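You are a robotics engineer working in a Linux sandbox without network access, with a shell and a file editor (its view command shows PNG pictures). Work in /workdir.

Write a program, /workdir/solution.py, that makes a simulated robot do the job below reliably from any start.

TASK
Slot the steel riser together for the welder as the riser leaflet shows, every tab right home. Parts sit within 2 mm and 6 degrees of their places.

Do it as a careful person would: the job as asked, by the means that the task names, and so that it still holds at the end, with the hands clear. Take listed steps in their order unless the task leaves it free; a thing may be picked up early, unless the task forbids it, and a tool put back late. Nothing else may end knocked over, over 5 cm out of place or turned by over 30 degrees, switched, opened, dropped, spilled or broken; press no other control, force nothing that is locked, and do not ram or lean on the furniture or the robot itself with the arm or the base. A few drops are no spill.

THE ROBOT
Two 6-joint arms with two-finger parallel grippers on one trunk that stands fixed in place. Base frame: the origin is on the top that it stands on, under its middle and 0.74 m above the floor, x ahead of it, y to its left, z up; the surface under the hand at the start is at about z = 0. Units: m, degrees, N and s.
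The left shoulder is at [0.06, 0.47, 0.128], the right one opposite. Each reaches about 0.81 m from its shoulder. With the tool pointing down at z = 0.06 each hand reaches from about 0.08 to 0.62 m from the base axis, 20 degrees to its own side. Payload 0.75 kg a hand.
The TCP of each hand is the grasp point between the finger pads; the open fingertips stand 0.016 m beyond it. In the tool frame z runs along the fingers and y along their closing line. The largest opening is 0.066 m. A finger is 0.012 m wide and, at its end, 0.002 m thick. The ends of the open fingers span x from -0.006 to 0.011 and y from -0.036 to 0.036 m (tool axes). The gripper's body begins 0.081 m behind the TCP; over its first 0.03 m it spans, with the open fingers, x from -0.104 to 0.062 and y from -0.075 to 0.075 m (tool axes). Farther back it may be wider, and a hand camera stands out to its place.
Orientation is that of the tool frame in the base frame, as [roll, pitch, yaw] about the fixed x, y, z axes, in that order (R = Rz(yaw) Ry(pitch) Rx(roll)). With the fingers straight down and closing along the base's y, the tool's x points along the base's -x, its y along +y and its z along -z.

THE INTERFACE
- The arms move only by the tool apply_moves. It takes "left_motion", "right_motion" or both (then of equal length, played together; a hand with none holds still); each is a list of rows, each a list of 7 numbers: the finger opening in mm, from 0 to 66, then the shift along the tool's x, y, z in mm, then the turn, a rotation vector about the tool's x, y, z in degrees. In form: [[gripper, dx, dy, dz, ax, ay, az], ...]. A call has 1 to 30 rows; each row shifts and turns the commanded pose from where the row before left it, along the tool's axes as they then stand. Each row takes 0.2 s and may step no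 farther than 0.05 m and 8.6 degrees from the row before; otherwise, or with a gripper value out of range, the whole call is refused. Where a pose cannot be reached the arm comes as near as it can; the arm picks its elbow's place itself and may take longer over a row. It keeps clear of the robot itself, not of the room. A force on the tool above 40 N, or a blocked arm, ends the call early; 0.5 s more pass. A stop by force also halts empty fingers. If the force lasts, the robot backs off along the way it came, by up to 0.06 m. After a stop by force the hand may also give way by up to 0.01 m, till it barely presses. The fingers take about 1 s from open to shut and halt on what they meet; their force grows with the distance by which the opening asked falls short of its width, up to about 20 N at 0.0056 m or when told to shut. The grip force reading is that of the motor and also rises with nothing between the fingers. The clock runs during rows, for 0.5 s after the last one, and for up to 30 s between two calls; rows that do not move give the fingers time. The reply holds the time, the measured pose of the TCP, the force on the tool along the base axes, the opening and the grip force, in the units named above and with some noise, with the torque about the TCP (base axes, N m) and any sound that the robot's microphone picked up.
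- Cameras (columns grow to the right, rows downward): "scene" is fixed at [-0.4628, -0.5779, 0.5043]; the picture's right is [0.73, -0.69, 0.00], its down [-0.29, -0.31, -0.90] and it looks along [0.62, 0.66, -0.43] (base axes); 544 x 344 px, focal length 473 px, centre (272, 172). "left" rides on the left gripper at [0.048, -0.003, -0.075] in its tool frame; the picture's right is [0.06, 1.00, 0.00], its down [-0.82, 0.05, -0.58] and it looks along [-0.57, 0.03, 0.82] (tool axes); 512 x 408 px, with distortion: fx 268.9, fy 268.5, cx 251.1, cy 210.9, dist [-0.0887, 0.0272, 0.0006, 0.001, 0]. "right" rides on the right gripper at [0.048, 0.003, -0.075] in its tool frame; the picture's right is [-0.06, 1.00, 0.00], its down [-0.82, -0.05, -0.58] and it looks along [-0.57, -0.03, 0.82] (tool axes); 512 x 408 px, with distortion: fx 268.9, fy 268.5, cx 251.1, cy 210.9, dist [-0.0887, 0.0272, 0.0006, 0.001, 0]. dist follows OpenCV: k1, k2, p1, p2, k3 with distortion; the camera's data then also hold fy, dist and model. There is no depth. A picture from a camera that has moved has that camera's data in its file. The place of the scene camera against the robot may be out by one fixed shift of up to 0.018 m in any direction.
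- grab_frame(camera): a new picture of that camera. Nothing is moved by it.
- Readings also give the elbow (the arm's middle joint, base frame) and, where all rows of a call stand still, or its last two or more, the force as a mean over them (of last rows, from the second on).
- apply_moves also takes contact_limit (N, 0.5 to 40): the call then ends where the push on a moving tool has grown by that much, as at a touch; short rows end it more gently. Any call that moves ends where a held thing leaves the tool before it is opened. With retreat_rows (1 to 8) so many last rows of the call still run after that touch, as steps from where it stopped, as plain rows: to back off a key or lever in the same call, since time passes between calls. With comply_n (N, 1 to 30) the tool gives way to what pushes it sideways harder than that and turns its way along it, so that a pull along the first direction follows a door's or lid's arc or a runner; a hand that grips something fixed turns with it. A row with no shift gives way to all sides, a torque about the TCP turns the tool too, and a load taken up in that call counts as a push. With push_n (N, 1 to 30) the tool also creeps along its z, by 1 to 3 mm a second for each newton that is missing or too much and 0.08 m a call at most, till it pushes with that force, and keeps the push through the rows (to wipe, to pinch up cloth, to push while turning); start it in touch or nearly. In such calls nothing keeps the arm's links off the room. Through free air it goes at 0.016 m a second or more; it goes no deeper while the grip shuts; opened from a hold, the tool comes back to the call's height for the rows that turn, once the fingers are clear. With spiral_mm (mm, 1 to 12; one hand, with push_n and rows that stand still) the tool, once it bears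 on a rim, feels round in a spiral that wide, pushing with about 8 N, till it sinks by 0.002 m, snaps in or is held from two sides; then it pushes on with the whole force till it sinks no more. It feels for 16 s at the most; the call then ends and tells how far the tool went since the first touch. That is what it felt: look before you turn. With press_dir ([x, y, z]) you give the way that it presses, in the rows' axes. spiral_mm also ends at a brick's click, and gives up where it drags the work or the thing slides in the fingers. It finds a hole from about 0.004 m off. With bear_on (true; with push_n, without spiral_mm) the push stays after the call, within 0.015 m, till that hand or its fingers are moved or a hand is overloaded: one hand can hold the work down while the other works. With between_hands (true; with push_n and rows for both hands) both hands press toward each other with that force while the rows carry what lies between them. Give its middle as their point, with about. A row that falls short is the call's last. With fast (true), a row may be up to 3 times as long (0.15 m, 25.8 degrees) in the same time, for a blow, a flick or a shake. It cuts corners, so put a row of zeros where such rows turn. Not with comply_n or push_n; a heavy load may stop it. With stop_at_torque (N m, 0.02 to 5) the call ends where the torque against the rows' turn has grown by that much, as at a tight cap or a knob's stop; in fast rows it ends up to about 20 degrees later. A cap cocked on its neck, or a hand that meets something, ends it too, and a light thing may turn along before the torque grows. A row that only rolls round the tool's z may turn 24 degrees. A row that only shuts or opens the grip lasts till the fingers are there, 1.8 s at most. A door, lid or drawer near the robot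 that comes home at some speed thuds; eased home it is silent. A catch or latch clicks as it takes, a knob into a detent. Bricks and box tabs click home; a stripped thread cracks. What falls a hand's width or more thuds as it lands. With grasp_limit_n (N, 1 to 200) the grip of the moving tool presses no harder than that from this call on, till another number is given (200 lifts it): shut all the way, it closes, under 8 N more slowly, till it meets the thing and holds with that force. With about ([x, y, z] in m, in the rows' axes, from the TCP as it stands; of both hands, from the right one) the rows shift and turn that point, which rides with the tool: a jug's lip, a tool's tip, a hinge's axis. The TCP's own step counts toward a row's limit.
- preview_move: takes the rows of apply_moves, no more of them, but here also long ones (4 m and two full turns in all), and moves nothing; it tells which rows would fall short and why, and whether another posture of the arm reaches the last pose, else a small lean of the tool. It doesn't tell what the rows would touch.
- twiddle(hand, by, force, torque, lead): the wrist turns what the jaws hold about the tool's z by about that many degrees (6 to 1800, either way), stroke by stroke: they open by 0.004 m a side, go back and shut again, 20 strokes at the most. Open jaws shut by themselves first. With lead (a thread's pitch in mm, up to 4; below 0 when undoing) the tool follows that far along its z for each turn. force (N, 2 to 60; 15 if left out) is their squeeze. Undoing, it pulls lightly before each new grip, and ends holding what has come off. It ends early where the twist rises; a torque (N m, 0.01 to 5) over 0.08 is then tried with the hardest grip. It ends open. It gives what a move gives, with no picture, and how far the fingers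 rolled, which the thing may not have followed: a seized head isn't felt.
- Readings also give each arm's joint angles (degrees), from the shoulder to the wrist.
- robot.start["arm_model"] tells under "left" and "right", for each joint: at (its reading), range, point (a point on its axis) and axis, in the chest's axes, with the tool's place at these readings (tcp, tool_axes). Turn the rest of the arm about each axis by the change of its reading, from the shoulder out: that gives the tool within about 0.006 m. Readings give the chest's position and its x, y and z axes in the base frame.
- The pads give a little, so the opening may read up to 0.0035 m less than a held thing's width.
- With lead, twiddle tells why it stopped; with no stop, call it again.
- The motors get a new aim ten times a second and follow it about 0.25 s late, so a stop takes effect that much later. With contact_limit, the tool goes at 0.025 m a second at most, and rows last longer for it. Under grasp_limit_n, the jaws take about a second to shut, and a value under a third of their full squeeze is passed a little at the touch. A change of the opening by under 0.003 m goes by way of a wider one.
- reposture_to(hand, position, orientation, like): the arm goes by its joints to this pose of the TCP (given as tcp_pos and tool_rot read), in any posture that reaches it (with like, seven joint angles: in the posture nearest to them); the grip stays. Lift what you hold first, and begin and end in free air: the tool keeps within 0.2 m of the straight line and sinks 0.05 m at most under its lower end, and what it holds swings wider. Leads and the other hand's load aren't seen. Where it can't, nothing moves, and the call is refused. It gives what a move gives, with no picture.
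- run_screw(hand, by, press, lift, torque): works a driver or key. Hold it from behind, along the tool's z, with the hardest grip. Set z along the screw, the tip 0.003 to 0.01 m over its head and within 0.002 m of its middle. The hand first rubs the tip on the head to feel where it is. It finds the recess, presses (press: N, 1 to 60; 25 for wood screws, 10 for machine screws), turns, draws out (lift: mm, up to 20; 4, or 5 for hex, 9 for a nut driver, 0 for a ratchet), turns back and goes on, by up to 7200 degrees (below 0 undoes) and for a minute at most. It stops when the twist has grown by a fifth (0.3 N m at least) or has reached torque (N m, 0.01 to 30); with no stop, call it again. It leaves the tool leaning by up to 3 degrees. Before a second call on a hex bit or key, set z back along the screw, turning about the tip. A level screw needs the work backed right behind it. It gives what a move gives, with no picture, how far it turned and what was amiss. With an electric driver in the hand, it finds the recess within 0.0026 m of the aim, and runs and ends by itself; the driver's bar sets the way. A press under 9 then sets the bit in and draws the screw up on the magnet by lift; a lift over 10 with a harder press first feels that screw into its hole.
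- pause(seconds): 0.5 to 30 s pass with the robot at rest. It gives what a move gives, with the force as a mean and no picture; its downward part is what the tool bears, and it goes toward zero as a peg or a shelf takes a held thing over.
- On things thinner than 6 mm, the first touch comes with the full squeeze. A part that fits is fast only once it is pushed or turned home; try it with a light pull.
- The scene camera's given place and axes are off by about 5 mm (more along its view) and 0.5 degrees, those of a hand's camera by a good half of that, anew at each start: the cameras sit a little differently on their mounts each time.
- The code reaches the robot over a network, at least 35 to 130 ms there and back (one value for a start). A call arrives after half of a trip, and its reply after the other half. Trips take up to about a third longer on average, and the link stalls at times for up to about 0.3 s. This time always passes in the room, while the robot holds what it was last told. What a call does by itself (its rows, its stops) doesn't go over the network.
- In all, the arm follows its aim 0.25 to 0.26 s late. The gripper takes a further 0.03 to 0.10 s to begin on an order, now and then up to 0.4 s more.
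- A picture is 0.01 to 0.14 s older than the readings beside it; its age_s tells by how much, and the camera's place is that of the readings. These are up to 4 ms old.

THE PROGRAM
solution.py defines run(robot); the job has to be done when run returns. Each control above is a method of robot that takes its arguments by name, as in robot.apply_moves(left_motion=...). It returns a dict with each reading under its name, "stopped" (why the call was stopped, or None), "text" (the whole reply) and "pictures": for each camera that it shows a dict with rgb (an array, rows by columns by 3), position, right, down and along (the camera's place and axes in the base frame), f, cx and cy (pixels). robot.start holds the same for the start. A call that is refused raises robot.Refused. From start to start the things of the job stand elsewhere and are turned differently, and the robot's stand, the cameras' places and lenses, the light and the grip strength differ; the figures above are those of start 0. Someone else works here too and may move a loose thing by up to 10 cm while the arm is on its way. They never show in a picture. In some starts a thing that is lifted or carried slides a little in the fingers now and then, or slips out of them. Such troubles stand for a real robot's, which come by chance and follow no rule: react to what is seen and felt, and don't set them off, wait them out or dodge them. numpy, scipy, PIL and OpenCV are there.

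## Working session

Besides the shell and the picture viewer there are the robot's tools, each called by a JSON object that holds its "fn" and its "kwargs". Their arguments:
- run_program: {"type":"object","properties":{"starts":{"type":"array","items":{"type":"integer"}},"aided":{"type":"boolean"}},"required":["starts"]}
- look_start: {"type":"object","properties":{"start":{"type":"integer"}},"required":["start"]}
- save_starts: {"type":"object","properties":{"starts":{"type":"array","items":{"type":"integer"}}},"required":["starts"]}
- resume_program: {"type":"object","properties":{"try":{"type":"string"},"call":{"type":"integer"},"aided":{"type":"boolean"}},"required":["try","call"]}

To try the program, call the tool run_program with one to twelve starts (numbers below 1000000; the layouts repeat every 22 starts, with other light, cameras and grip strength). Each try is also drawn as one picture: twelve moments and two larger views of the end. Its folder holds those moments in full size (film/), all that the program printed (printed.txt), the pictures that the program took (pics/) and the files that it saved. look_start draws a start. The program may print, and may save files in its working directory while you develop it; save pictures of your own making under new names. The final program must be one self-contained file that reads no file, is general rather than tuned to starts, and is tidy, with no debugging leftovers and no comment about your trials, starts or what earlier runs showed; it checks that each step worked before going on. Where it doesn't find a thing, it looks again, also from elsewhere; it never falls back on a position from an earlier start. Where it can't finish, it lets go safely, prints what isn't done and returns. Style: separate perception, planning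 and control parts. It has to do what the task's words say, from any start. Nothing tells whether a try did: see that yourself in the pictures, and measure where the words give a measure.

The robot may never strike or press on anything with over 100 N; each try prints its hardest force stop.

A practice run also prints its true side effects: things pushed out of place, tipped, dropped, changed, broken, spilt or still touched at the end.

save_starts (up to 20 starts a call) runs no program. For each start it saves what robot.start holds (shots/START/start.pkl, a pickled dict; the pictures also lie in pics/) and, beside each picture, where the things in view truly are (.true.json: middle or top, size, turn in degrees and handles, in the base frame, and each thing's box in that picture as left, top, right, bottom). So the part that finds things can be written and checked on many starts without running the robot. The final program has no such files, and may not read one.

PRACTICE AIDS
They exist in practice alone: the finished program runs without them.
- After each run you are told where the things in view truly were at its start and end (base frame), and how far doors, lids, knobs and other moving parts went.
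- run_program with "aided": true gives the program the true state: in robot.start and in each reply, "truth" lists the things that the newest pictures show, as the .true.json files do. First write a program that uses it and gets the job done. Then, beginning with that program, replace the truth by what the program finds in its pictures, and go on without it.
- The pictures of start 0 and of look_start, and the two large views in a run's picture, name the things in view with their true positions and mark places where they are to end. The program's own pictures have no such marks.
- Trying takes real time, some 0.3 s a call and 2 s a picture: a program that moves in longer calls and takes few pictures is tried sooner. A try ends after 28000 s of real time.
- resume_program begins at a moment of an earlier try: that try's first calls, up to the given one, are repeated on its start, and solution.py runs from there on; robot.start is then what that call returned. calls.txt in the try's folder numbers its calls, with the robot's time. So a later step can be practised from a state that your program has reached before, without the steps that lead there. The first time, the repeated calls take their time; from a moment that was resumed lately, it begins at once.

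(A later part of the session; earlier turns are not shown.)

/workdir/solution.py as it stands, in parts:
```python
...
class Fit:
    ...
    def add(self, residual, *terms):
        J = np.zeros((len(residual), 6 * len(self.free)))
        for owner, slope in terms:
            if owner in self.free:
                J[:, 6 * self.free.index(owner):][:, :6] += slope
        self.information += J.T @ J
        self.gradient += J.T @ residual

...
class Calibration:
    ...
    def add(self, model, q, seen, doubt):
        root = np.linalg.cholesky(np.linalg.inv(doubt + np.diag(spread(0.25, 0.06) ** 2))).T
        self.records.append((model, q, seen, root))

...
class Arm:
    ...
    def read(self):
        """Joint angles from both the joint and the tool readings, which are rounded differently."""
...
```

```bash
cd /workdir && cat src/*.py > solution.py && wc -l solution.py && python3 -m py_compile solution.py && (python3 -m pyflakes solution.py 2>/dev/null || echo "no pyflakes") && grep -n -i -E "truth|pickle|open\(|debug|start [0-9]|run 0[0-9]|trial|TODO" solution.py | head -20; grep -n "^import\|^from" solution.py
```

```text
2394 solution.py
no pyflakes
1234:        trial = copy.copy(body)
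1235:        return trial, *self.settle_on(views, trial, self.scenery([body]), sigma)
1240:            trial, share, count = self.check(body, views, STANDING)
1242:            if flat and count > 300 and share < 0.55 and self.home_in(views, trial, self.scenery([body]))[0] > max(0.6, share + 0.15):
1243:                body.pose = trial.pose
1333:            trial, share, count = self.check(part, views, spread((0.5, 0.5, 2), 1))
1334:            if count > 60 and (share < 0.35 or self.off_seat(trial, self.sole, part.seat)[1] > 2.5):
2014:        """Take a fitted view from the hand's camera as the truth about the hand, and about what it holds."""
1:import contextlib
2:import copy
3:import dataclasses
4:import functools
5:import itertools
6:import re
8:import cv2
9:import numpy as np
10:from scipy.optimize import linear_sum_assignment
11:from scipy.spatial import ConvexHull, KDTree
12:from scipy.spatial.transform import Rotation
```

```bash
cd /workdir && cat > undefined.py <<'E'
import ast,builtins,sys,symtable
src=open('solution.py').read()
t=symtable.symtable(src,'solution.py','exec')
glob={s.get_name() for s in t.get_symbols() if s.is_assigned() or s.is_imported() or s.is_namespace()}
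used=set()
def walk(tb):
    for s in tb.get_symbols():
        if s.is_referenced() and (s.is_global() or tb.get_type()=='module'):
            used.add(s.get_name())
            if s.get_name() not in glob and not hasattr(builtins,s.get_name()):
                print('undefined',s.get_name(),tb.get_name())
        if tb.get_type()=='function' and s.is_local() and s.is_assigned() and not s.is_referenced() and not s.is_parameter() and s.get_name()!='_':
            kids=[c for c in tb.get_children()]
            def free(c): return s.get_name() in [x.get_name() for x in c.get_symbols() if x.is_free()] or any(free(k) for k in c.get_children())
            if not any(free(c) for c in kids): print('unused local',s.get_name(),tb.get_name())
    for c in tb.get_children(): walk(c)
walk(t)
print('unused globals',glob-used)
tree=ast.parse(src)
meth={n.name for c in ast.walk(tree) if isinstance(c,ast.ClassDef) for n in c.body if isinstance(n,ast.FunctionDef)}
attrs={n.attr for n in ast.walk(tree) if isinstance(n,ast.Attribute)}
print('unused methods',{m for m in meth-attrs if not m.startswith('__')})
E
python3 undefined.py; for s in 200 201 202 203 204 205 206 207 208 209 210 211 218; do echo -n "$s:$((s%22)) "; done; cp -r src src_050
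```

```text
unused local pitch __init__
unused local b __init__
unused local z __init__
unused local centres rounded
unused local across rod
unused local along discount
unused local shown discount
unused local strength edge_maps
unused local bearing edge_maps
unused local disc edge_maps
unused local site find_round_parts
unused local fits find_round_parts
unused local heights tumbles
unused local taken empty_slots
unused local at_hub way
unused local spot shunt
unused local resting lay_aside
unused local q unfold
unused local side inspect
unused globals {'ACROSS', 'run'}
unused methods set()
200:2 201:3 202:4 203:5 204:6 205:7 206:8 207:9 208:10 209:11 210:12 211:13 218:20 
```

```bash
cd /workdir && python3 --version; grep -n "ACROSS" src/*.py; for v in centres at_hub resting taken heights disc bearing strength shown; do echo "== $v"; grep -n "\b$v\b" src/*.py | head -6; done
```

```text
Python 3.13.15
src/c_parts.py:89:ACROSS = turn("z", 90)
src/c_parts.py:100:WEBS = Kind("cross web", WEB, 0.22, (0, 180), [shift(x) @ ACROSS for x in (-30, 30)], gates=(60, 30, 10.5),
src/c_parts.py:115:    "plate rack": (PLATE_RACK, [(kind, shift(x, 0, 16) @ ACROSS) for kind, x in ((CHEEKS, -69), (CHEEKS, -23), (WEBS, 23), (WEBS, 69))]),
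src/c_parts.py:116:    "bush rack": (BUSH_RACK, [(GUSSETS, shift(x, 2, 16) @ ACROSS) for x in (-62, -16)] + [(TOPS, shift(-16, 66, 17))])}
== centres
src/b_solids.py:205:    centres = np.array([(1, 1), (-1, 1), (-1, -1), (1, -1)]) * (width / 2 - radius, height / 2 - radius)
src/b_solids.py:206:    return [centres[q] + radius * np.array([np.cos(a), np.sin(a)]) for q, a in angles]
src/e_kinematics.py:65:        centres = np.array([(points[1] + points[2]) / 2, (points[2] + points[4]) / 2, apply(tool, (5, 0, -110)), tool[:3, 3]])
src/e_kinematics.py:67:        return 9.81e-3 * np.einsum("jm,jmk,jk->j", masses, np.cross(centres - points[:, None], -UP), axes)
== at_hub
src/g_planning.py:185:            at_hub = arm.joints_for(middle)
src/g_planning.py:186:            stops = [np.append(at_hub[:5], q[5]) for q in (arm.q, over)] + stops
== resting
src/g_planning.py:299:        holds, resting = self.holds(part, anyhow=True), part.kind.at_rest(turn("x", 40) if on_edge else part.pose)
src/g_planning.py:300:        seats = [spot @ turn("z", yaw) @ resting for spot in self.free_spots(part) for yaw in range(0, 360, 60)]
== taken
src/c_parts.py:63:    pinches: tuple  # where it can be taken once it has tipped over: x, z, slope of the closing line, width, finger opening
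src/f_bench.py:425:        taken = [part.pose[:3, 3] for part in self.parts if part.base is not None or part.pose[2, 3] < 25]
src/f_bench.py:426:        return [(rack, slot) for rack, slot in slots if nearest((rack.pose @ slot)[:3, 3], taken) is None]
src/g_planning.py:105:        The hand is taken as it is, with its load, unless an opening is given for it. Only the fingers come close to
src/g_planning.py:223:        Each is an arm, a grasp, and a function that gives the stances from which the part is taken.
src/h_control.py:49:    # The least error for which a joint's aim is taken across its dead band.
== heights
src/c_parts.py:58:    gates: tuple  # the heights over its seat at which it has to enter something
src/f_bench.py:60:    heights = np.zeros(((WORK_AREA[1] + 200 - corner)[::-1] / cell).astype(int), np.float32)
src/f_bench.py:62:        cv2.fillConvexPoly(heights, cv2.convexHull(np.round((corners[:, :2] - corner) / cell).astype(np.int32)), float(corners[:, 2].max()))
src/f_bench.py:65:        column, row = np.moveaxis(np.clip((points[..., :2] - corner) / cell + 0.5, 0, np.array(heights.shape[::-1]) - 1).astype(int), -1, 0)
src/f_bench.py:66:        return heights[row, column]
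src/f_bench.py:275:        heights = relief(self.bodies())
== disc
src/d_fitting.py:107:            disc = cv2.getStructuringElement(cv2.MORPH_ELLIPSE, (2 * int(slack / 2) + 1,) * 2)
src/d_fitting.py:109:            layers = np.stack([cv2.GaussianBlur(cv2.dilate(layer, disc), (0, 0), 0.4 * slack) for layer in layers])
== bearing
src/b_solids.py:125:        bearing, distance = np.arctan2(eye[1], eye[0]), max(np.hypot(eye[0], eye[1]), 1e-6)
src/b_solids.py:128:            for angle in bearing + np.array([-1, 1]) * np.arccos(cosine) if abs(cosine) < 1 else ():
src/d_fitting.py:106:            bearing = np.arctan2(2 * xy, xx - yy) / 2
src/d_fitting.py:108:            layers = [(strength * np.maximum(np.cos(2 * (bearing - k * np.pi / 8)), 0) ** 3).astype(np.float32) for k in range(8)]
== strength
src/d_fitting.py:105:            strength = edge_strength(np.sqrt(xx + yy), self.smooth.mean(2)) * self.clear
src/d_fitting.py:108:            layers = [(strength * np.maximum(np.cos(2 * (bearing - k * np.pi / 8)), 0) ** 3).astype(np.float32) for k in range(8)]
src/d_fitting.py:157:        strength = edge_strength(middle, profile[:, 2:-2].mean(2)) * ((middle > before) & (middle >= after))
src/d_fitting.py:159:        best = np.argsort(-strength, axis=1)[:, :4]
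src/d_fitting.py:160:        self.found, self.strength = np.take_along_axis(place, best, 1), np.take_along_axis(strength, best, 1)
src/d_fitting.py:166:        likelihood = self.strength * np.exp(-0.5 * errors**2 / (scale**2 + (self.blurred[:, None] / 2) ** 2))
== shown
src/d_fitting.py:66:        shown = self.frames(points, border)
src/d_fitting.py:68:            shown[shown] = ~screen.blocks(apply(inv(self.pose), points[shown]), np.zeros(3))
src/d_fitting.py:69:        return shown
src/d_fitting.py:90:            shown = self.frames(points, -10)
src/d_fitting.py:91:            ends = np.stack([self.project(points[shown] + reach * along[shown]) for reach in (-3, 3)], 1)
src/f_bench.py:80:        shown = np.flatnonzero(view.shows(places, -size / 4) if size < 100 else view.frames(places, -size / 4))
```

{"fn": "run_program", "kwargs": {"starts": [200,201,202,203,204,205,206,207,208,209,210,211]}}

```text
start 200: the program ran to its end; ended at 942 s after 817 calls; force stops 0; side effects: none; picture: runs/050_start200/film.png
truly, at the start (base frame, m): cheek plate middle [0.161, 0.358, 0.045], turned 14.0 degrees; cross web middle [0.184, 0.268, 0.04], turned 14.0 degrees; tabbed gusset middle [0.132, -0.113, 0.034], turned 0.0 degrees; short bush middle [0.024, 0.133, 0.011], turned -25.0 degrees; cheek plate middle [0.173, 0.313, 0.045], turned 14.0 degrees; cross web middle [0.195, 0.224, 0.04], turned 14.0 degrees; tabbed gusset middle [0.132, -0.159, 0.034], turned 0.0 degrees; short bush middle [0.015, -0.345, 0.011], turned 115.0 degrees; slotted top plate middle [0.196, -0.159, 0.021], turned -90.0 degrees; tall boss middle [0.139, -0.339, 0.014], turned -159.0 degrees; brass pilot middle [0.343, -0.337, 0.02], turned 166.0 degrees; riser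 leaflet middle [0.378, 0.092, 0.133], turned -90.0 degrees; slotted sole plate middle [0.13, 0.05, 0.006], turned -90.0 degrees; plate rack middle [0.178, 0.291, 0.008], turned -76.0 degrees; bush rack middle [0.13, -0.175, 0.009], turned -90.0 degrees; blue heel post middle [0.328, -0.438, 0.027], turned -90.0 degrees
truly, at the end (base frame, m): cheek plate middle [0.113, 0.05, 0.041], turned -90.0 degrees; cross web middle [0.13, 0.08, 0.036], turned 0.0 degrees; tabbed gusset middle [0.094, 0.05, 0.03], turned -180.0 degrees; short bush middle [0.13, 0.124, 0.013], turned 77.0 degrees; cheek plate middle [0.147, 0.05, 0.041], turned -90.0 degrees; cross web middle [0.13, 0.02, 0.036], turned 0.0 degrees; tabbed gusset middle [0.166, 0.05, 0.03], turned 0.0 degrees; short bush middle [0.13, -0.024, 0.013], turned 7.0 degrees; slotted top plate middle [0.13, 0.051, 0.076], turned -90.0 degrees; tall boss middle [0.13, 0.051, 0.086], turned -3.0 degrees; brass pilot middle [0.13, 0.051, 0.109], turned -127.0 degrees; plate rack middle [0.178, 0.291, 0.008], turned -76.0 degrees; bush rack middle [0.13, -0.176, 0.009], turned -90.0 degrees; black rest button middle [0.274, -0.438, 0.023], turned -90.0 degrees; riser leaflet middle [0.378, 0.092, 0.133], turned -90.0 degrees; blue heel post middle [0.328, -0.438, 0.027], turned -90.0 degrees
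All parts of the riser are home.

start 201: the program ran to its end; ended at 849 s after 724 calls; force stops 0; side effects: none; picture: runs/050_start201/film.png
truly, at the start (base frame, m): cheek plate middle [0.189, 0.338, 0.045], turned -6.0 degrees; cross web middle [0.179, 0.247, 0.04], turned -6.0 degrees; tabbed gusset middle [0.113, -0.12, 0.034], turned 4.0 degrees; short bush middle [0.23, 0.076, 0.011], turned 144.0 degrees; cheek plate middle [0.184, 0.292, 0.045], turned -6.0 degrees; cross web middle [0.174, 0.201, 0.04], turned -6.0 degrees; tabbed gusset middle [0.116, -0.166, 0.034], turned 4.0 degrees; short bush middle [0.169, -0.252, 0.016], turned 14.0 degrees; slotted top plate middle [0.18, -0.162, 0.021], turned -86.0 degrees; tall boss middle [0.243, -0.027, 0.014], turned 3.0 degrees; brass pilot middle [0.258, -0.071, 0.02], turned 147.0 degrees; riser leaflet middle [0.395, 0.061, 0.133], turned -87.0 degrees; slotted sole plate middle [0.13, 0.05, 0.006], turned -90.0 degrees; plate rack middle [0.181, 0.27, 0.008], turned -96.0 degrees; bush rack middle [0.115, -0.182, 0.009], turned -86.0 degrees
truly, at the end (base frame, m): cheek plate middle [0.147, 0.05, 0.041], turned -90.0 degrees; cross web middle [0.13, 0.02, 0.036], turned 0.0 degrees; tabbed gusset middle [0.094, 0.05, 0.03], turned -179.0 degrees; short bush middle [0.13, 0.124, 0.013], turned 138.0 degrees; cheek plate middle [0.113, 0.05, 0.041], turned -90.0 degrees; cross web middle [0.13, 0.08, 0.036], turned 0.0 degrees; tabbed gusset middle [0.166, 0.05, 0.03], turned 0.0 degrees; short bush middle [0.13, -0.024, 0.013], turned 29.0 degrees; slotted top plate middle [0.13, 0.05, 0.076], turned -91.0 degrees; tall boss middle [0.13, 0.05, 0.086],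 turned -2.0 degrees; brass pilot middle [0.13, 0.05, 0.109], turned 158.0 degrees; plate rack middle [0.181, 0.271, 0.008], turned -96.0 degrees; bush rack middle [0.115, -0.182, 0.009], turned -86.0 degrees; slotted sole plate middle [0.13, 0.05, 0.006], turned -90.0 degrees; riser leaflet middle [0.395, 0.061, 0.133], turned -87.0 degrees; post rack middle [0.355, -0.492, 0.01], turned -90.0 degrees
All parts of the riser are home.

start 202: the program ran to its end; ended at 652 s after 345 calls; force stops 0; side effects: none; picture: runs/050_start202/film.png
truly, at the start (base frame, m): cheek plate middle [0.14, 0.34, 0.045], turned 12.0 degrees; cross web middle [0.159, 0.25, 0.04], turned 12.0 degrees; tabbed gusset middle [0.102, -0.111, 0.034], turned 1.0 degrees; short bush middle [0.018, 0.219, 0.011], turned -52.0 degrees; cheek plate middle [0.149, 0.295, 0.045], turned 12.0 degrees; cross web middle [0.168, 0.205, 0.04], turned 12.0 degrees; tabbed gusset middle [0.103, -0.157, 0.034], turned 1.0 degrees; short bush middle [-0.001, -0.294, 0.011], turned 71.0 degrees; slotted top plate middle [0.167, -0.157, 0.021], turned -89.0 degrees; tall boss middle [0.24, -0.186, 0.014], turned -67.0 degrees; brass pilot middle [0.236, 0.027, 0.02], turned 151.0 degrees; riser leaflet middle [0.386, 0.017, 0.133], turned -92.0 degrees; slotted sole plate middle [0.13, 0.05, 0.006], turned -90.0 degrees; plate rack middle [0.154, 0.272, 0.008], turned -78.0 degrees; bush rack middle [0.101, -0.174, 0.009], turned -89.0 degrees
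truly, at the end (base frame, m): cheek plate middle [0.14, 0.34, 0.045], turned 12.0 degrees; cross web middle [0.159, 0.25, 0.04], turned 12.0 degrees; tabbed gusset middle [0.077, -0.114, 0.025], turned 3.0 degrees; short bush middle [0.13, 0.124, 0.013], turned -30.0 degrees; cheek plate middle [0.149, 0.295, 0.045], turned 12.0 degrees; cross web middle [0.168, 0.205, 0.04], turned 12.0 degrees; tabbed gusset middle [0.166, 0.05, 0.03], turned 0.0 degrees; short bush middle [0.13, -0.024, 0.013], turned 50.0 degrees; slotted top plate middle [0.167, -0.157, 0.021], turned -89.0 degrees; tall boss middle [0.24, -0.186, 0.014], turned -67.0 degrees; brass pilot middle [0.236, 0.027, 0.02], turned 151.0 degrees; plate rack middle [0.154, 0.272, 0.008], turned -78.0 degrees; bush rack middle [0.101, -0.175, 0.009], turned -89.0 degrees; slotted sole plate middle [0.13, 0.05, 0.006], turned -90.0 degrees; brass locating pin middle [0.274, -0.492, 0.03], turned -90.0 degrees; black rest button middle [0.328, -0.492, 0.023], turned -90.0 degrees
Giving up: no gusset can be brought to its seat.
Not fitted: gusset, cheek plate, cheek plate, cross web, cross web, top plate, tall boss, brass pilot.

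start 203: the program ran to its end; ended at 845 s after 715 calls; force stops 0; side effects: none; picture: runs/050_start203/film.png
truly, at the start (base frame, m): cheek plate middle [0.165, 0.355, 0.045], turned 11.0 degrees; cross web middle [0.182, 0.265, 0.04], turned 11.0 degrees; tabbed gusset middle [0.132, -0.113, 0.034], turned 0.0 degrees; short bush middle [-0.001, -0.174, 0.011], turned -91.0 degrees; cheek plate middle [0.173, 0.31, 0.045], turned 11.0 degrees; cross web middle [0.19, 0.219, 0.04], turned 11.0 degrees; tabbed gusset middle [0.132, -0.159, 0.034], turned 0.0 degrees; short bush middle [0.193, -0.375, 0.011], turned -3.0 degrees; slotted top plate middle [0.196, -0.159, 0.021], turned -90.0 degrees; tall boss middle [0.175, -0.321, 0.014], turned -50.0 degrees; brass pilot middle [0.192, -0.253, 0.025], turned -156.0 degrees; riser leaflet middle [0.394, 0.075, 0.133], turned -94.0 degrees; bush rack middle [0.13, -0.175, 0.009], turned -90.0 degrees; plate rack middle [0.178, 0.287, 0.008], turned -79.0 degrees; slotted sole plate middle [0.13, 0.05, 0.006], turned -90.0 degrees; post rack middle [0.355, -0.492, 0.01], turned -90.0 degrees
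truly, at the end (base frame, m): cheek plate middle [0.147, 0.05, 0.041], turned -90.0 degrees; cross web middle [0.13, 0.08, 0.036], turned 0.0 degrees; tabbed gusset middle [0.094, 0.05, 0.03], turned -180.0 degrees; short bush middle [0.13, -0.024, 0.013], turned -120.0 degrees; cheek plate middle [0.113, 0.05, 0.041], turned -90.0 degrees; cross web middle [0.13, 0.02, 0.036], turned 0.0 degrees; tabbed gusset middle [0.166, 0.05, 0.03], turned 0.0 degrees; short bush middle [0.13, 0.124, 0.013], turned -82.0 degrees; slotted top plate middle [0.13, 0.05, 0.076], turned -90.0 degrees; tall boss middle [0.13, 0.05, 0.086], turned -29.0 degrees; brass pilot middle [0.13, 0.051, 0.109], turned -133.0 degrees; plate rack middle [0.177, 0.29, 0.008], turned -80.0 degrees; bush rack middle [0.13, -0.175, 0.009], turned -90.0 degrees; slotted sole plate middle [0.13, 0.05, 0.006], turned -90.0 degrees; riser leaflet middle [0.394, 0.075, 0.133], turned -94.0 degrees; post rack middle [0.355, -0.492, 0.01], turned -90.0 degrees
All parts of the riser are home.

start 204: the program ran to its end; ended at 853 s after 717 calls; force stops 0; side effects: none; picture: runs/050_start204/film.png
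truly, at the start (base frame, m): cheek plate middle [0.125, 0.291, 0.045], turned -7.0 degrees; cross web middle [0.113, 0.2, 0.04], turned -7.0 degrees; short bush middle [-0.035, -0.249, 0.011], turned 129.0 degrees; cheek plate middle [0.119, 0.246, 0.045], turned -7.0 degrees; cross web middle [0.108, 0.154, 0.04], turned -7.0 degrees; short bush middle [0.343, -0.348, 0.011], turned -54.0 degrees; slotted top plate middle [0.168, -0.19, 0.021], turned -87.0 degrees; tall boss middle [0.223, -0.342, 0.014], turned -49.0 degrees; brass pilot middle [0.237, -0.106, 0.02], turned 142.0 degrees; riser leaflet middle [0.372, -0.001, 0.133], turned -91.0 degrees; slotted sole plate middle [0.13, 0.0, 0.006], turned -90.0 degrees; bush rack middle [0.103, -0.209, 0.009], turned -87.0 degrees; plate rack middle [0.116, 0.223, 0.008], turned -97.0 degrees; blue heel post middle [0.328, -0.488, 0.027], turned -90.0 degrees; red guide post middle [0.436, -0.488, 0.043], turned -90.0 degrees; black rest button middle [0.328, -0.542, 0.023], turned -90.0 degrees
truly, at the end (base frame, m): cheek plate middle [0.113, 0.0, 0.041], turned -90.0 degrees; cross web middle [0.13, 0.03, 0.036], turned 0.0 degrees; tabbed gusset middle [0.094, 0.0, 0.03], turned -180.0 degrees; short bush middle [0.13, -0.074, 0.013], turned 98.0 degrees; cheek plate middle [0.147, 0.0, 0.041], turned -90.0 degrees; cross web middle [0.13, -0.03, 0.036], turned 0.0 degrees; tabbed gusset middle [0.166, 0.0, 0.03], turned 0.0 degrees; short bush middle [0.13, 0.074, 0.013], turned 9.0 degrees; slotted top plate middle [0.13, 0.001, 0.076], turned -90.0 degrees; tall boss middle [0.13, 0.001, 0.086], turned -16.0 degrees; brass pilot middle [0.13, 0.001, 0.109], turned 164.0 degrees; plate rack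 middle [0.116, 0.225, 0.008], turned -97.0 degrees; bush rack middle [0.103, -0.21, 0.009], turned -87.0 degrees; slotted sole plate middle [0.13, 0.0, 0.006], turned -90.0 degrees; blue heel post middle [0.328, -0.488, 0.027], turned -90.0 degrees; riser leaflet middle [0.372, -0.001, 0.133], turned -91.0 degrees
All parts of the riser are home.

start 205: the program ran to its end; ended at 1049 s after 877 calls; force stops 0; side effects: none; picture: runs/050_start205/film.png
truly, at the start (base frame, m): cheek plate middle [0.171, 0.334, 0.045], turned -8.0 degrees; cross web middle [0.158, 0.243, 0.04], turned -8.0 degrees; tabbed gusset middle [0.132, -0.113, 0.034], turned 0.0 degrees; short bush middle [-0.015, -0.3, 0.011], turned -6.0 degrees; cheek plate middle [0.165, 0.288, 0.045], turned -8.0 degrees; cross web middle [0.152, 0.197, 0.04], turned -8.0 degrees; tabbed gusset middle [0.132, -0.159, 0.034], turned 0.0 degrees; short bush middle [-0.018, -0.17, 0.011], turned -158.0 degrees; slotted top plate middle [0.196, -0.159, 0.021], turned -90.0 degrees; tall boss middle [0.169, -0.296, 0.015], turned 180.0 degrees; brass pilot middle [0.075, -0.342, 0.02], turned 153.0 degrees; riser leaflet middle [0.362, 0.073, 0.133], turned -93.0 degrees; slotted sole plate middle [0.13, 0.05, 0.006], turned -90.0 degrees; plate rack middle [0.161, 0.266, 0.008], turned -98.0 degrees; bush rack middle [0.13, -0.175, 0.009], turned -90.0 degrees; blue heel post middle [0.328, -0.438, 0.027], turned -90.0 degrees
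truly, at the end (base frame, m): cheek plate middle [0.113, 0.053, 0.041], turned -89.0 degrees; cross web middle [0.13, 0.083, 0.036], turned 1.0 degrees; tabbed gusset middle [0.094, 0.053, 0.03], turned -179.0 degrees; short bush middle [0.129, 0.127, 0.013], turned 99.0 degrees; cheek plate middle [0.147, 0.054, 0.041], turned -89.0 degrees; cross web middle [0.131, 0.023, 0.036], turned 1.0 degrees; tabbed gusset middle [0.166, 0.054, 0.03], turned 1.0 degrees; short bush middle [0.132, -0.02, 0.013], turned 178.0 degrees; slotted top plate middle [0.13, 0.054, 0.076], turned -88.0 degrees; tall boss middle [0.131, 0.054, 0.086], turned -18.0 degrees; brass pilot middle [0.131, 0.054, 0.109], turned -59.0 degrees; plate rack middle [0.161, 0.265, 0.008], turned -98.0 degrees; bush rack middle [0.13, -0.175, 0.009], turned -90.0 degrees; black rest button middle [0.274, -0.438, 0.023], turned -90.0 degrees; riser leaflet middle [0.362, 0.073, 0.133], turned -93.0 degrees; slotted sole plate middle [0.13, 0.053, 0.006], turned -89.0 degrees
All parts of the riser are home.

start 206: the program ran to its end; ended at 860 s after 707 calls; force stops 0; side effects: none; picture: runs/050_start206/film.png
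truly, at the start (base frame, m): cheek plate middle [0.115, 0.322, 0.045], turned 9.0 degrees; cross web middle [0.129, 0.231, 0.04], turned 9.0 degrees; tabbed gusset middle [0.113, -0.112, 0.034], turned -1.0 degrees; short bush middle [0.191, -0.354, 0.011], turned 157.0 degrees; cheek plate middle [0.122, 0.277, 0.045], turned 9.0 degrees; cross web middle [0.136, 0.186, 0.04], turned 9.0 degrees; tabbed gusset middle [0.113, -0.158, 0.034], turned -1.0 degrees; short bush middle [-0.016, -0.238, 0.011], turned -170.0 degrees; slotted top plate middle [0.177, -0.159, 0.021], turned -91.0 degrees; tall boss middle [0.224, -0.044, 0.014], turned -160.0 degrees; brass pilot middle [0.31, -0.307, 0.02], turned 145.0 degrees; riser leaflet middle [0.378, 0.094, 0.133], turned -96.0 degrees; slotted sole plate middle [0.13, 0.05, 0.006], turned -90.0 degrees; plate rack middle [0.125, 0.254, 0.008], turned -81.0 degrees; bush rack middle [0.11, -0.174, 0.009], turned -91.0 degrees; blue heel post middle [0.328, -0.438, 0.027], turned -90.0 degrees
truly, at the end (base frame, m): cheek plate middle [0.113, 0.05, 0.041], turned -90.0 degrees; cross web middle [0.13, 0.08, 0.036], turned 0.0 degrees; tabbed gusset middle [0.094, 0.05, 0.03], turned 180.0 degrees; short bush middle [0.13, 0.124, 0.013], turned 60.0 degrees; cheek plate middle [0.147, 0.05, 0.041], turned -90.0 degrees; cross web middle [0.13, 0.02, 0.036], turned 0.0 degrees; tabbed gusset middle [0.166, 0.05, 0.03], turned 0.0 degrees; short bush middle [0.13, -0.024, 0.013], turned 138.0 degrees; slotted top plate middle [0.13, 0.05, 0.076], turned -91.0 degrees; tall boss middle [0.13, 0.05, 0.086], turned 163.0 degrees; brass pilot middle [0.13, 0.051, 0.109], turned -178.0 degrees; plate rack middle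 [0.125, 0.256, 0.008], turned -81.0 degrees; bush rack middle [0.11, -0.174, 0.009], turned -91.0 degrees; black rest button middle [0.274, -0.438, 0.023], turned -90.0 degrees; riser leaflet middle [0.378, 0.094, 0.133], turned -96.0 degrees; slotted sole plate middle [0.13, 0.05, 0.006], turned -90.0 degrees
All parts of the riser are home.

start 207: the program ran to its end; ended at 826 s after 710 calls; force stops 0; side effects: none; picture: runs/050_start207/film.png
truly, at the start (base frame, m): cheek plate middle [0.112, 0.33, 0.045], turned 13.0 degrees; cross web middle [0.133, 0.241, 0.04], turned 13.0 degrees; tabbed gusset middle [0.132, -0.113, 0.034], turned 0.0 degrees; short bush middle [0.299, -0.263, 0.011], turned 171.0 degrees; cheek plate middle [0.122, 0.286, 0.045], turned 13.0 degrees; cross web middle [0.143, 0.196, 0.04], turned 13.0 degrees; tabbed gusset middle [0.132, -0.159, 0.034], turned 0.0 degrees; short bush middle [0.133, -0.192, 0.016], turned 149.0 degrees; slotted top plate middle [0.196, -0.159, 0.021], turned -90.0 degrees; tall boss middle [0.068, -0.065, 0.014], turned 79.0 degrees; brass pilot middle [0.066, -0.319, 0.02], turned -125.0 degrees; riser leaflet middle [0.41, 0.05, 0.133], turned -102.0 degrees; slotted sole plate middle [0.13, 0.05, 0.006], turned -90.0 degrees; bush rack middle [0.13, -0.175, 0.009], turned -90.0 degrees; blue heel post middle [0.328, -0.438, 0.027], turned -90.0 degrees; black rest button middle [0.274, -0.438, 0.023], turned -90.0 degrees
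truly, at the end (base frame, m): cheek plate middle [0.113, 0.05, 0.041], turned -90.0 degrees; cross web middle [0.13, 0.02, 0.036], turned 0.0 degrees; tabbed gusset middle [0.094, 0.05, 0.03], turned 180.0 degrees; short bush middle [0.13, 0.124, 0.013], turned -138.0 degrees; cheek plate middle [0.147, 0.05, 0.041], turned -90.0 degrees; cross web middle [0.13, 0.08, 0.036], turned 0.0 degrees; tabbed gusset middle [0.166, 0.05, 0.03], turned -1.0 degrees; short bush middle [0.13, -0.024, 0.013], turned 152.0 degrees; slotted top plate middle [0.13, 0.05, 0.076], turned -90.0 degrees; tall boss middle [0.13, 0.05, 0.086], turned 86.0 degrees; brass pilot middle [0.13, 0.05, 0.109], turned -4.0 degrees; plate rack middle [0.127, 0.264, 0.008], turned -77.0 degrees; bush rack middle [0.13, -0.175, 0.009], turned -90.0 degrees; slotted sole plate middle [0.13, 0.05, 0.006], turned -90.0 degrees; brass locating pin middle [0.274, -0.492, 0.03], turned -90.0 degrees; black rest button middle [0.328, -0.492, 0.023], turned -90.0 degrees
All parts of the riser are home.

start 208: the program ran to its end; ended at 916 s after 772 calls; force stops 0; side effects: none; picture: runs/050_start208/film.png
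truly, at the start (base frame, m): cheek plate middle [0.084, 0.339, 0.045], turned 21.0 degrees; cross web middle [0.117, 0.254, 0.04], turned 21.0 degrees; tabbed gusset middle [0.132, -0.113, 0.034], turned 0.0 degrees; short bush middle [0.25, -0.054, 0.011], turned -85.0 degrees; cheek plate middle [0.101, 0.296, 0.045], turned 21.0 degrees; cross web middle [0.134, 0.211, 0.04], turned 21.0 degrees; tabbed gusset middle [0.132, -0.159, 0.034], turned 0.0 degrees; short bush middle [-0.013, -0.107, 0.011], turned 125.0 degrees; slotted top plate middle [0.196, -0.159, 0.021], turned -90.0 degrees; tall boss middle [0.207, -0.391, 0.014], turned 78.0 degrees; brass pilot middle [0.209, -0.33, 0.02], turned 123.0 degrees; riser leaflet middle [0.405, 0.005, 0.133], turned -85.0 degrees; red guide post middle [0.436, -0.438, 0.043], turned -90.0 degrees; blue heel post middle [0.328, -0.438, 0.027], turned -90.0 degrees; bush rack middle [0.13, -0.175, 0.009], turned -90.0 degrees; black rest button middle [0.274, -0.438, 0.023], turned -90.0 degrees
truly, at the end (base frame, m): cheek plate middle [0.113, 0.05, 0.041], turned 90.0 degrees; cross web middle [0.13, 0.08, 0.036], turned 0.0 degrees; tabbed gusset middle [0.094, 0.05, 0.03], turned -180.0 degrees; short bush middle [0.13, 0.124, 0.013], turned -94.0 degrees; cheek plate middle [0.147, 0.05, 0.041], turned 90.0 degrees; cross web middle [0.13, 0.02, 0.036], turned 0.0 degrees; tabbed gusset middle [0.166, 0.05, 0.03], turned 0.0 degrees; short bush middle [0.13, -0.024, 0.013], turned 140.0 degrees; slotted top plate middle [0.13, 0.05, 0.076], turned -90.0 degrees; tall boss middle [0.13, 0.05, 0.086], turned -9.0 degrees; brass pilot middle [0.13, 0.05, 0.109], turned 160.0 degrees; plate rack middle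 [0.109, 0.276, 0.008], turned -69.0 degrees; bush rack middle [0.13, -0.175, 0.009], turned -90.0 degrees; black rest button middle [0.274, -0.438, 0.023], turned -90.0 degrees; slotted sole plate middle [0.13, 0.05, 0.006], turned -90.0 degrees; blue heel post middle [0.328, -0.438, 0.027], turned -90.0 degrees
All parts of the riser are home.

start 209: the program ran to its end; ended at 918 s after 781 calls; force stops 0; side effects: none; picture: runs/050_start209/film.png
truly, at the start (base frame, m): cheek plate middle [0.193, 0.329, 0.045], turned -17.0 degrees; cross web middle [0.165, 0.241, 0.04], turned -17.0 degrees; tabbed gusset middle [0.132, -0.113, 0.034], turned 0.0 degrees; short bush middle [0.158, -0.325, 0.011], turned 160.0 degrees; cheek plate middle [0.179, 0.285, 0.045], turned -17.0 degrees; cross web middle [0.152, 0.197, 0.04], turned -17.0 degrees; tabbed gusset middle [0.132, -0.159, 0.034], turned 0.0 degrees; short bush middle [-0.011, -0.154, 0.011], turned 119.0 degrees; slotted top plate middle [0.196, -0.159, 0.021], turned -90.0 degrees; tall boss middle [0.109, -0.291, 0.015], turned 179.0 degrees; brass pilot middle [0.279, -0.249, 0.02], turned 46.0 degrees; riser leaflet middle [0.406, -0.038, 0.133], turned -89.0 degrees; bush rack middle [0.13, -0.175, 0.009], turned -90.0 degrees; plate rack middle [0.172, 0.263, 0.008], turned -107.0 degrees; slotted sole plate middle [0.13, 0.05, 0.006], turned -90.0 degrees; red guide post middle [0.436, -0.438, 0.043], turned -90.0 degrees
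truly, at the end (base frame, m): cheek plate middle [0.113, 0.05, 0.041], turned -90.0 degrees; cross web middle [0.13, 0.02, 0.036], turned 0.0 degrees; tabbed gusset middle [0.094, 0.05, 0.03], turned -180.0 degrees; short bush middle [0.13, 0.124, 0.013], turned 48.0 degrees; cheek plate middle [0.147, 0.05, 0.041], turned -90.0 degrees; cross web middle [0.13, 0.08, 0.036], turned 0.0 degrees; tabbed gusset middle [0.166, 0.05, 0.03], turned 0.0 degrees; short bush middle [0.13, -0.024, 0.013], turned 90.0 degrees; slotted top plate middle [0.131, 0.05, 0.076], turned -90.0 degrees; tall boss middle [0.131, 0.051, 0.086], turned 60.0 degrees; brass pilot middle [0.131, 0.051, 0.109], turned 80.0 degrees; plate rack middle [0.172, 0.265, 0.008], turned -107.0 degrees; bush rack middle [0.13, -0.176, 0.009], turned -90.0 degrees; slotted sole plate middle [0.13, 0.05, 0.006], turned -90.0 degrees; riser leaflet middle [0.406, -0.038, 0.133], turned -89.0 degrees; post rack middle [0.355, -0.492, 0.01], turned -90.0 degrees
All parts of the riser are home.

start 210: the program ran to its end; ended at 837 s after 750 calls; force stops 0; side effects: none; picture: runs/050_start210/film.png
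truly, at the start (base frame, m): cheek plate middle [0.12, 0.287, 0.045], turned 9.0 degrees; cross web middle [0.134, 0.196, 0.04], turned 9.0 degrees; tabbed gusset middle [0.132, -0.163, 0.034], turned 0.0 degrees; short bush middle [0.326, -0.37, 0.011], turned 38.0 degrees; cheek plate middle [0.127, 0.242, 0.045], turned 9.0 degrees; cross web middle [0.141, 0.151, 0.04], turned 9.0 degrees; tabbed gusset middle [0.132, -0.209, 0.034], turned 0.0 degrees; short bush middle [-0.026, -0.168, 0.011], turned -12.0 degrees; slotted top plate middle [0.196, -0.209, 0.021], turned -90.0 degrees; tall boss middle [0.209, -0.091, 0.014], turned -51.0 degrees; brass pilot middle [0.201, -0.326, 0.02], turned -39.0 degrees; riser leaflet middle [0.405, -0.005, 0.133], turned -108.0 degrees; slotted sole plate middle [0.13, 0.0, 0.006], turned -90.0 degrees; black rest button middle [0.274, -0.488, 0.023], turned -90.0 degrees; blue heel post middle [0.328, -0.488, 0.027], turned -90.0 degrees; plate rack middle [0.131, 0.219, 0.008], turned -81.0 degrees
truly, at the end (base frame, m): cheek plate middle [0.147, 0.0, 0.041], turned -90.0 degrees; cross web middle [0.13, 0.03, 0.036], turned 0.0 degrees; tabbed gusset middle [0.094, 0.0, 0.03], turned -180.0 degrees; short bush middle [0.13, 0.074, 0.013], turned -77.0 degrees; cheek plate middle [0.113, 0.0, 0.041], turned -90.0 degrees; cross web middle [0.13, -0.03, 0.036], turned 0.0 degrees; tabbed gusset middle [0.166, 0.0, 0.03], turned 0.0 degrees; short bush middle [0.13, -0.074, 0.013], turned -32.0 degrees; slotted top plate middle [0.13, 0.0, 0.076], turned -91.0 degrees; tall boss middle [0.13, 0.0, 0.086], turned 41.0 degrees; brass pilot middle [0.13, 0.0, 0.109], turned -35.0 degrees; bush rack middle [0.13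, -0.225, 0.009], turned -90.0 degrees; plate rack middle [0.13, 0.221, 0.008], turned -82.0 degrees; slotted sole plate middle [0.13, 0.0, 0.006], turned -90.0 degrees; riser leaflet middle [0.405, -0.005, 0.133], turned -108.0 degrees
All parts of the riser are home.

start 211: the program ran to its end; ended at 850 s after 749 calls; force stops 0; side effects: none; picture: runs/050_start211/film.png
truly, at the start (base frame, m): cheek plate middle [0.082, 0.326, 0.045], turned 8.0 degrees; cross web middle [0.094, 0.235, 0.04], turned 8.0 degrees; tabbed gusset middle [0.132, -0.113, 0.034], turned 0.0 degrees; short bush middle [0.178, -0.389, 0.011], turned -165.0 degrees; cheek plate middle [0.088, 0.281, 0.045], turned 8.0 degrees; cross web middle [0.101, 0.19, 0.04], turned 8.0 degrees; tabbed gusset middle [0.132, -0.159, 0.034], turned 0.0 degrees; short bush middle [0.233, -0.325, 0.011], turned -30.0 degrees; slotted top plate middle [0.196, -0.159, 0.021], turned -90.0 degrees; brass pilot middle [0.245, 0.007, 0.02], turned 1.0 degrees; riser leaflet middle [0.416, -0.023, 0.133], turned -81.0 degrees; bush rack middle [0.13, -0.175, 0.009], turned -90.0 degrees; slotted sole plate middle [0.13, 0.05, 0.006], turned -90.0 degrees; plate rack middle [0.091, 0.258, 0.008], turned -82.0 degrees; blue heel post middle [0.328, -0.438, 0.027], turned -90.0 degrees; red guide post middle [0.436, -0.438, 0.043], turned -90.0 degrees
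truly, at the end (base frame, m): cheek plate middle [0.113, 0.05, 0.041], turned 90.0 degrees; cross web middle [0.13, 0.02, 0.036], turned 0.0 degrees; tabbed gusset middle [0.094, 0.05, 0.03], turned -180.0 degrees; short bush middle [0.13, 0.124, 0.013], turned 98.0 degrees; cheek plate middle [0.147, 0.05, 0.041], turned 90.0 degrees; cross web middle [0.13, 0.08, 0.036], turned 0.0 degrees; tabbed gusset middle [0.166, 0.05, 0.03], turned 0.0 degrees; short bush middle [0.13, -0.024, 0.013], turned 6.0 degrees; slotted top plate middle [0.131, 0.05, 0.076], turned -90.0 degrees; tall boss middle [0.131, 0.05, 0.086], turned -96.0 degrees; brass pilot middle [0.131, 0.05, 0.109], turned -7.0 degrees; plate rack middle [0.091, 0.26, 0.008], turned -82.0 degrees; bush rack middle [0.13, -0.175, 0.009], turned -90.0 degrees; black rest button middle [0.274, -0.438, 0.023], turned -90.0 degrees; blue heel post middle [0.328, -0.438, 0.027], turned -90.0 degrees; slotted sole plate middle [0.13, 0.05, 0.006], turned -90.0 degrees
All parts of the riser are home.
```

View /workdir/runs/050_start202/film.png

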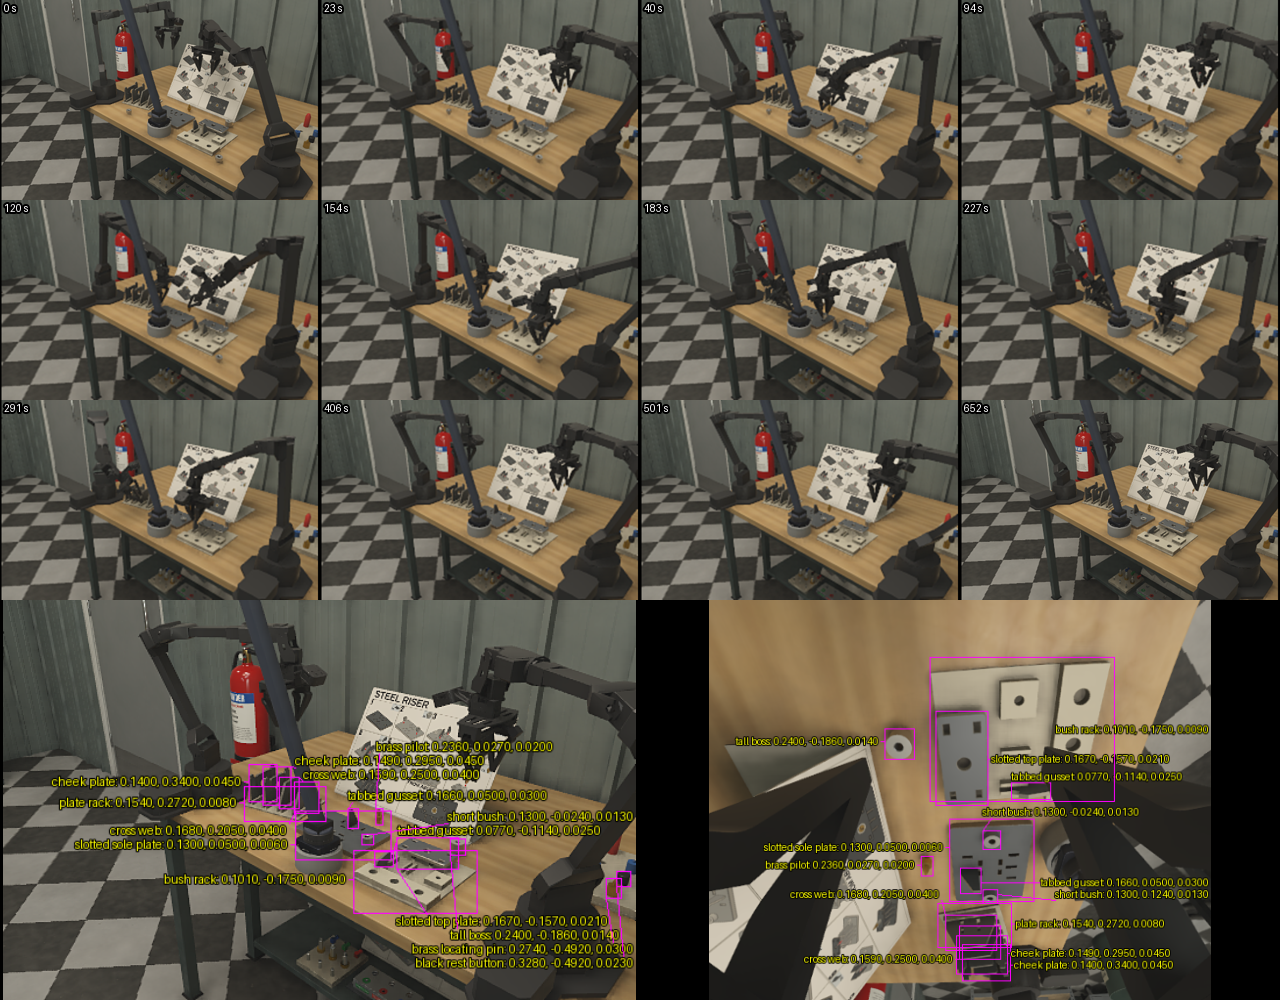

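```bash
cd /workdir && cp solution.py solution_050.py && ls runs/050_start202 runs/050_start202/film; ls runs/050_start202/pics | wc -l; cat runs/050_start202/printed.txt; wc -l runs/050_start202/calls.txt; tail -130 runs/050_start202/calls.txt | cut -c1-150
```

```text
runs/050_start202:
calls.txt
film
film.png
pics
printed.txt
solution.py

runs/050_start202/film:
00_0s.png
01_23s.png
02_40s.png
03_94s.png
04_120s.png
05_154s.png
06_183s.png
07_227s.png
08_291s.png
09_406s.png
10_501s.png
11_652s.png
206
Giving up: no gusset can be brought to its seat.
Not fitted: gusset, cheek plate, cheek plate, cross web, cross web, top plate, tall boss, brass pilot.
345 runs/050_start202/calls.txt
216 277.5 s grab_frame
217 277.7 s grab_frame
218 284.5 s apply_moves
219 284.7 s grab_frame
220 285.9 s apply_moves
221 286.7 s apply_moves
222 287.6 s apply_moves
223 287.7 s grab_frame
224 288.9 s apply_moves
225 289.8 s apply_moves
226 290.6 s apply_moves
227 291.5 s apply_moves
228 292.3 s apply_moves
229 293.2 s apply_moves
230 294.0 s apply_moves
231 295.3 s apply_moves
232 296.1 s apply_moves
233 297.0 s apply_moves
234 297.9 s apply_moves
235 298.8 s apply_moves
236 300.9 s apply_moves
237 302.5 s pause
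238 303.4 s apply_moves
239 304.2 s apply_moves
240 305.1 s apply_moves
241 306.1 s apply_moves
242 307.0 s apply_moves
243 307.8 s apply_moves
244 308.7 s apply_moves
245 309.8 s apply_moves
246 312.7 s apply_moves
247 315.9 s apply_moves
248 316.0 s grab_frame
249 318.8 s apply_moves
250 318.9 s grab_frame
251 323.3 s apply_moves
252 323.5 s grab_frame
253 329.3 s apply_moves
254 329.5 s grab_frame
255 360.3 s apply_moves
256 363.5 s apply_moves
257 363.6 s grab_frame
258 366.4 s apply_moves
259 366.5 s grab_frame
260 370.7 s apply_moves
261 370.8 s grab_frame
262 374.0 s apply_moves
263 374.1 s grab_frame
264 405.8 s apply_moves
265 408.1 s apply_moves
266 408.3 s grab_frame
267 410.6 s apply_moves
268 412.5 s apply_moves
269 412.7 s grab_frame
270 418.6 s apply_moves
271 418.7 s grab_frame
272 451.0 s apply_moves
273 452.9 s apply_moves
274 453.0 s grab_frame
275 457.2 s apply_moves
276 457.4 s grab_frame
277 460.9 s apply_moves
278 463.2 s apply_moves
279 463.4 s grab_frame
280 465.9 s apply_moves
281 466.1 s grab_frame
282 469.9 s apply_moves
283 471.5 s pause
284 474.2 s apply_moves
285 475.7 s apply_moves
286 475.8 s grab_frame
287 477.8 s apply_moves
288 477.9 s grab_frame
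289 480.1 s apply_moves
290 480.2 s grab_frame
291 483.4 s apply_moves
292 483.6 s grab_frame
293 489.0 s apply_moves
294 489.1 s grab_frame
295 491.5 s apply_moves
296 493.2 s apply_moves
297 493.3 s grab_frame
298 495.2 s apply_moves
299 495.4 s grab_frame
300 497.5 s apply_moves
301 497.7 s grab_frame
302 500.8 s apply_moves
303 500.9 s grab_frame
304 506.4 s apply_moves
305 506.5 s grab_frame
306 538.7 s apply_moves
307 539.8 s apply_moves
308 539.9 s grab_frame
309 542.7 s apply_moves
310 542.8 s grab_frame
311 544.5 s apply_moves
312 544.6 s grab_frame
313 547.4 s apply_moves
314 547.5 s grab_frame
315 548.8 s apply_moves
316 548.9 s grab_frame
317 550.2 s apply_moves
318 551.3 s apply_moves
319 551.5 s grab_frame
320 554.3 s apply_moves
321 554.4 s grab_frame
322 555.9 s apply_moves
323 556.0 s grab_frame
324 558.8 s apply_moves
325 558.9 s grab_frame
326 560.2 s apply_moves
327 560.3 s grab_frame
328 594.0 s apply_moves
329 594.1 s grab_frame
330 595.9 s pause
331 596.7 s apply_moves
332 597.6 s apply_moves
333 598.5 s apply_moves
334 599.5 s apply_moves
335 600.4 s apply_moves
336 603.5 s apply_moves
337 603.6 s grab_frame
338 606.4 s apply_moves
339 606.5 s grab_frame
340 610.9 s apply_moves
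341 611.0 s grab_frame
342 616.6 s apply_moves
343 616.7 s grab_frame
344 647.6 s apply_moves
345 651.5 s apply_moves
```

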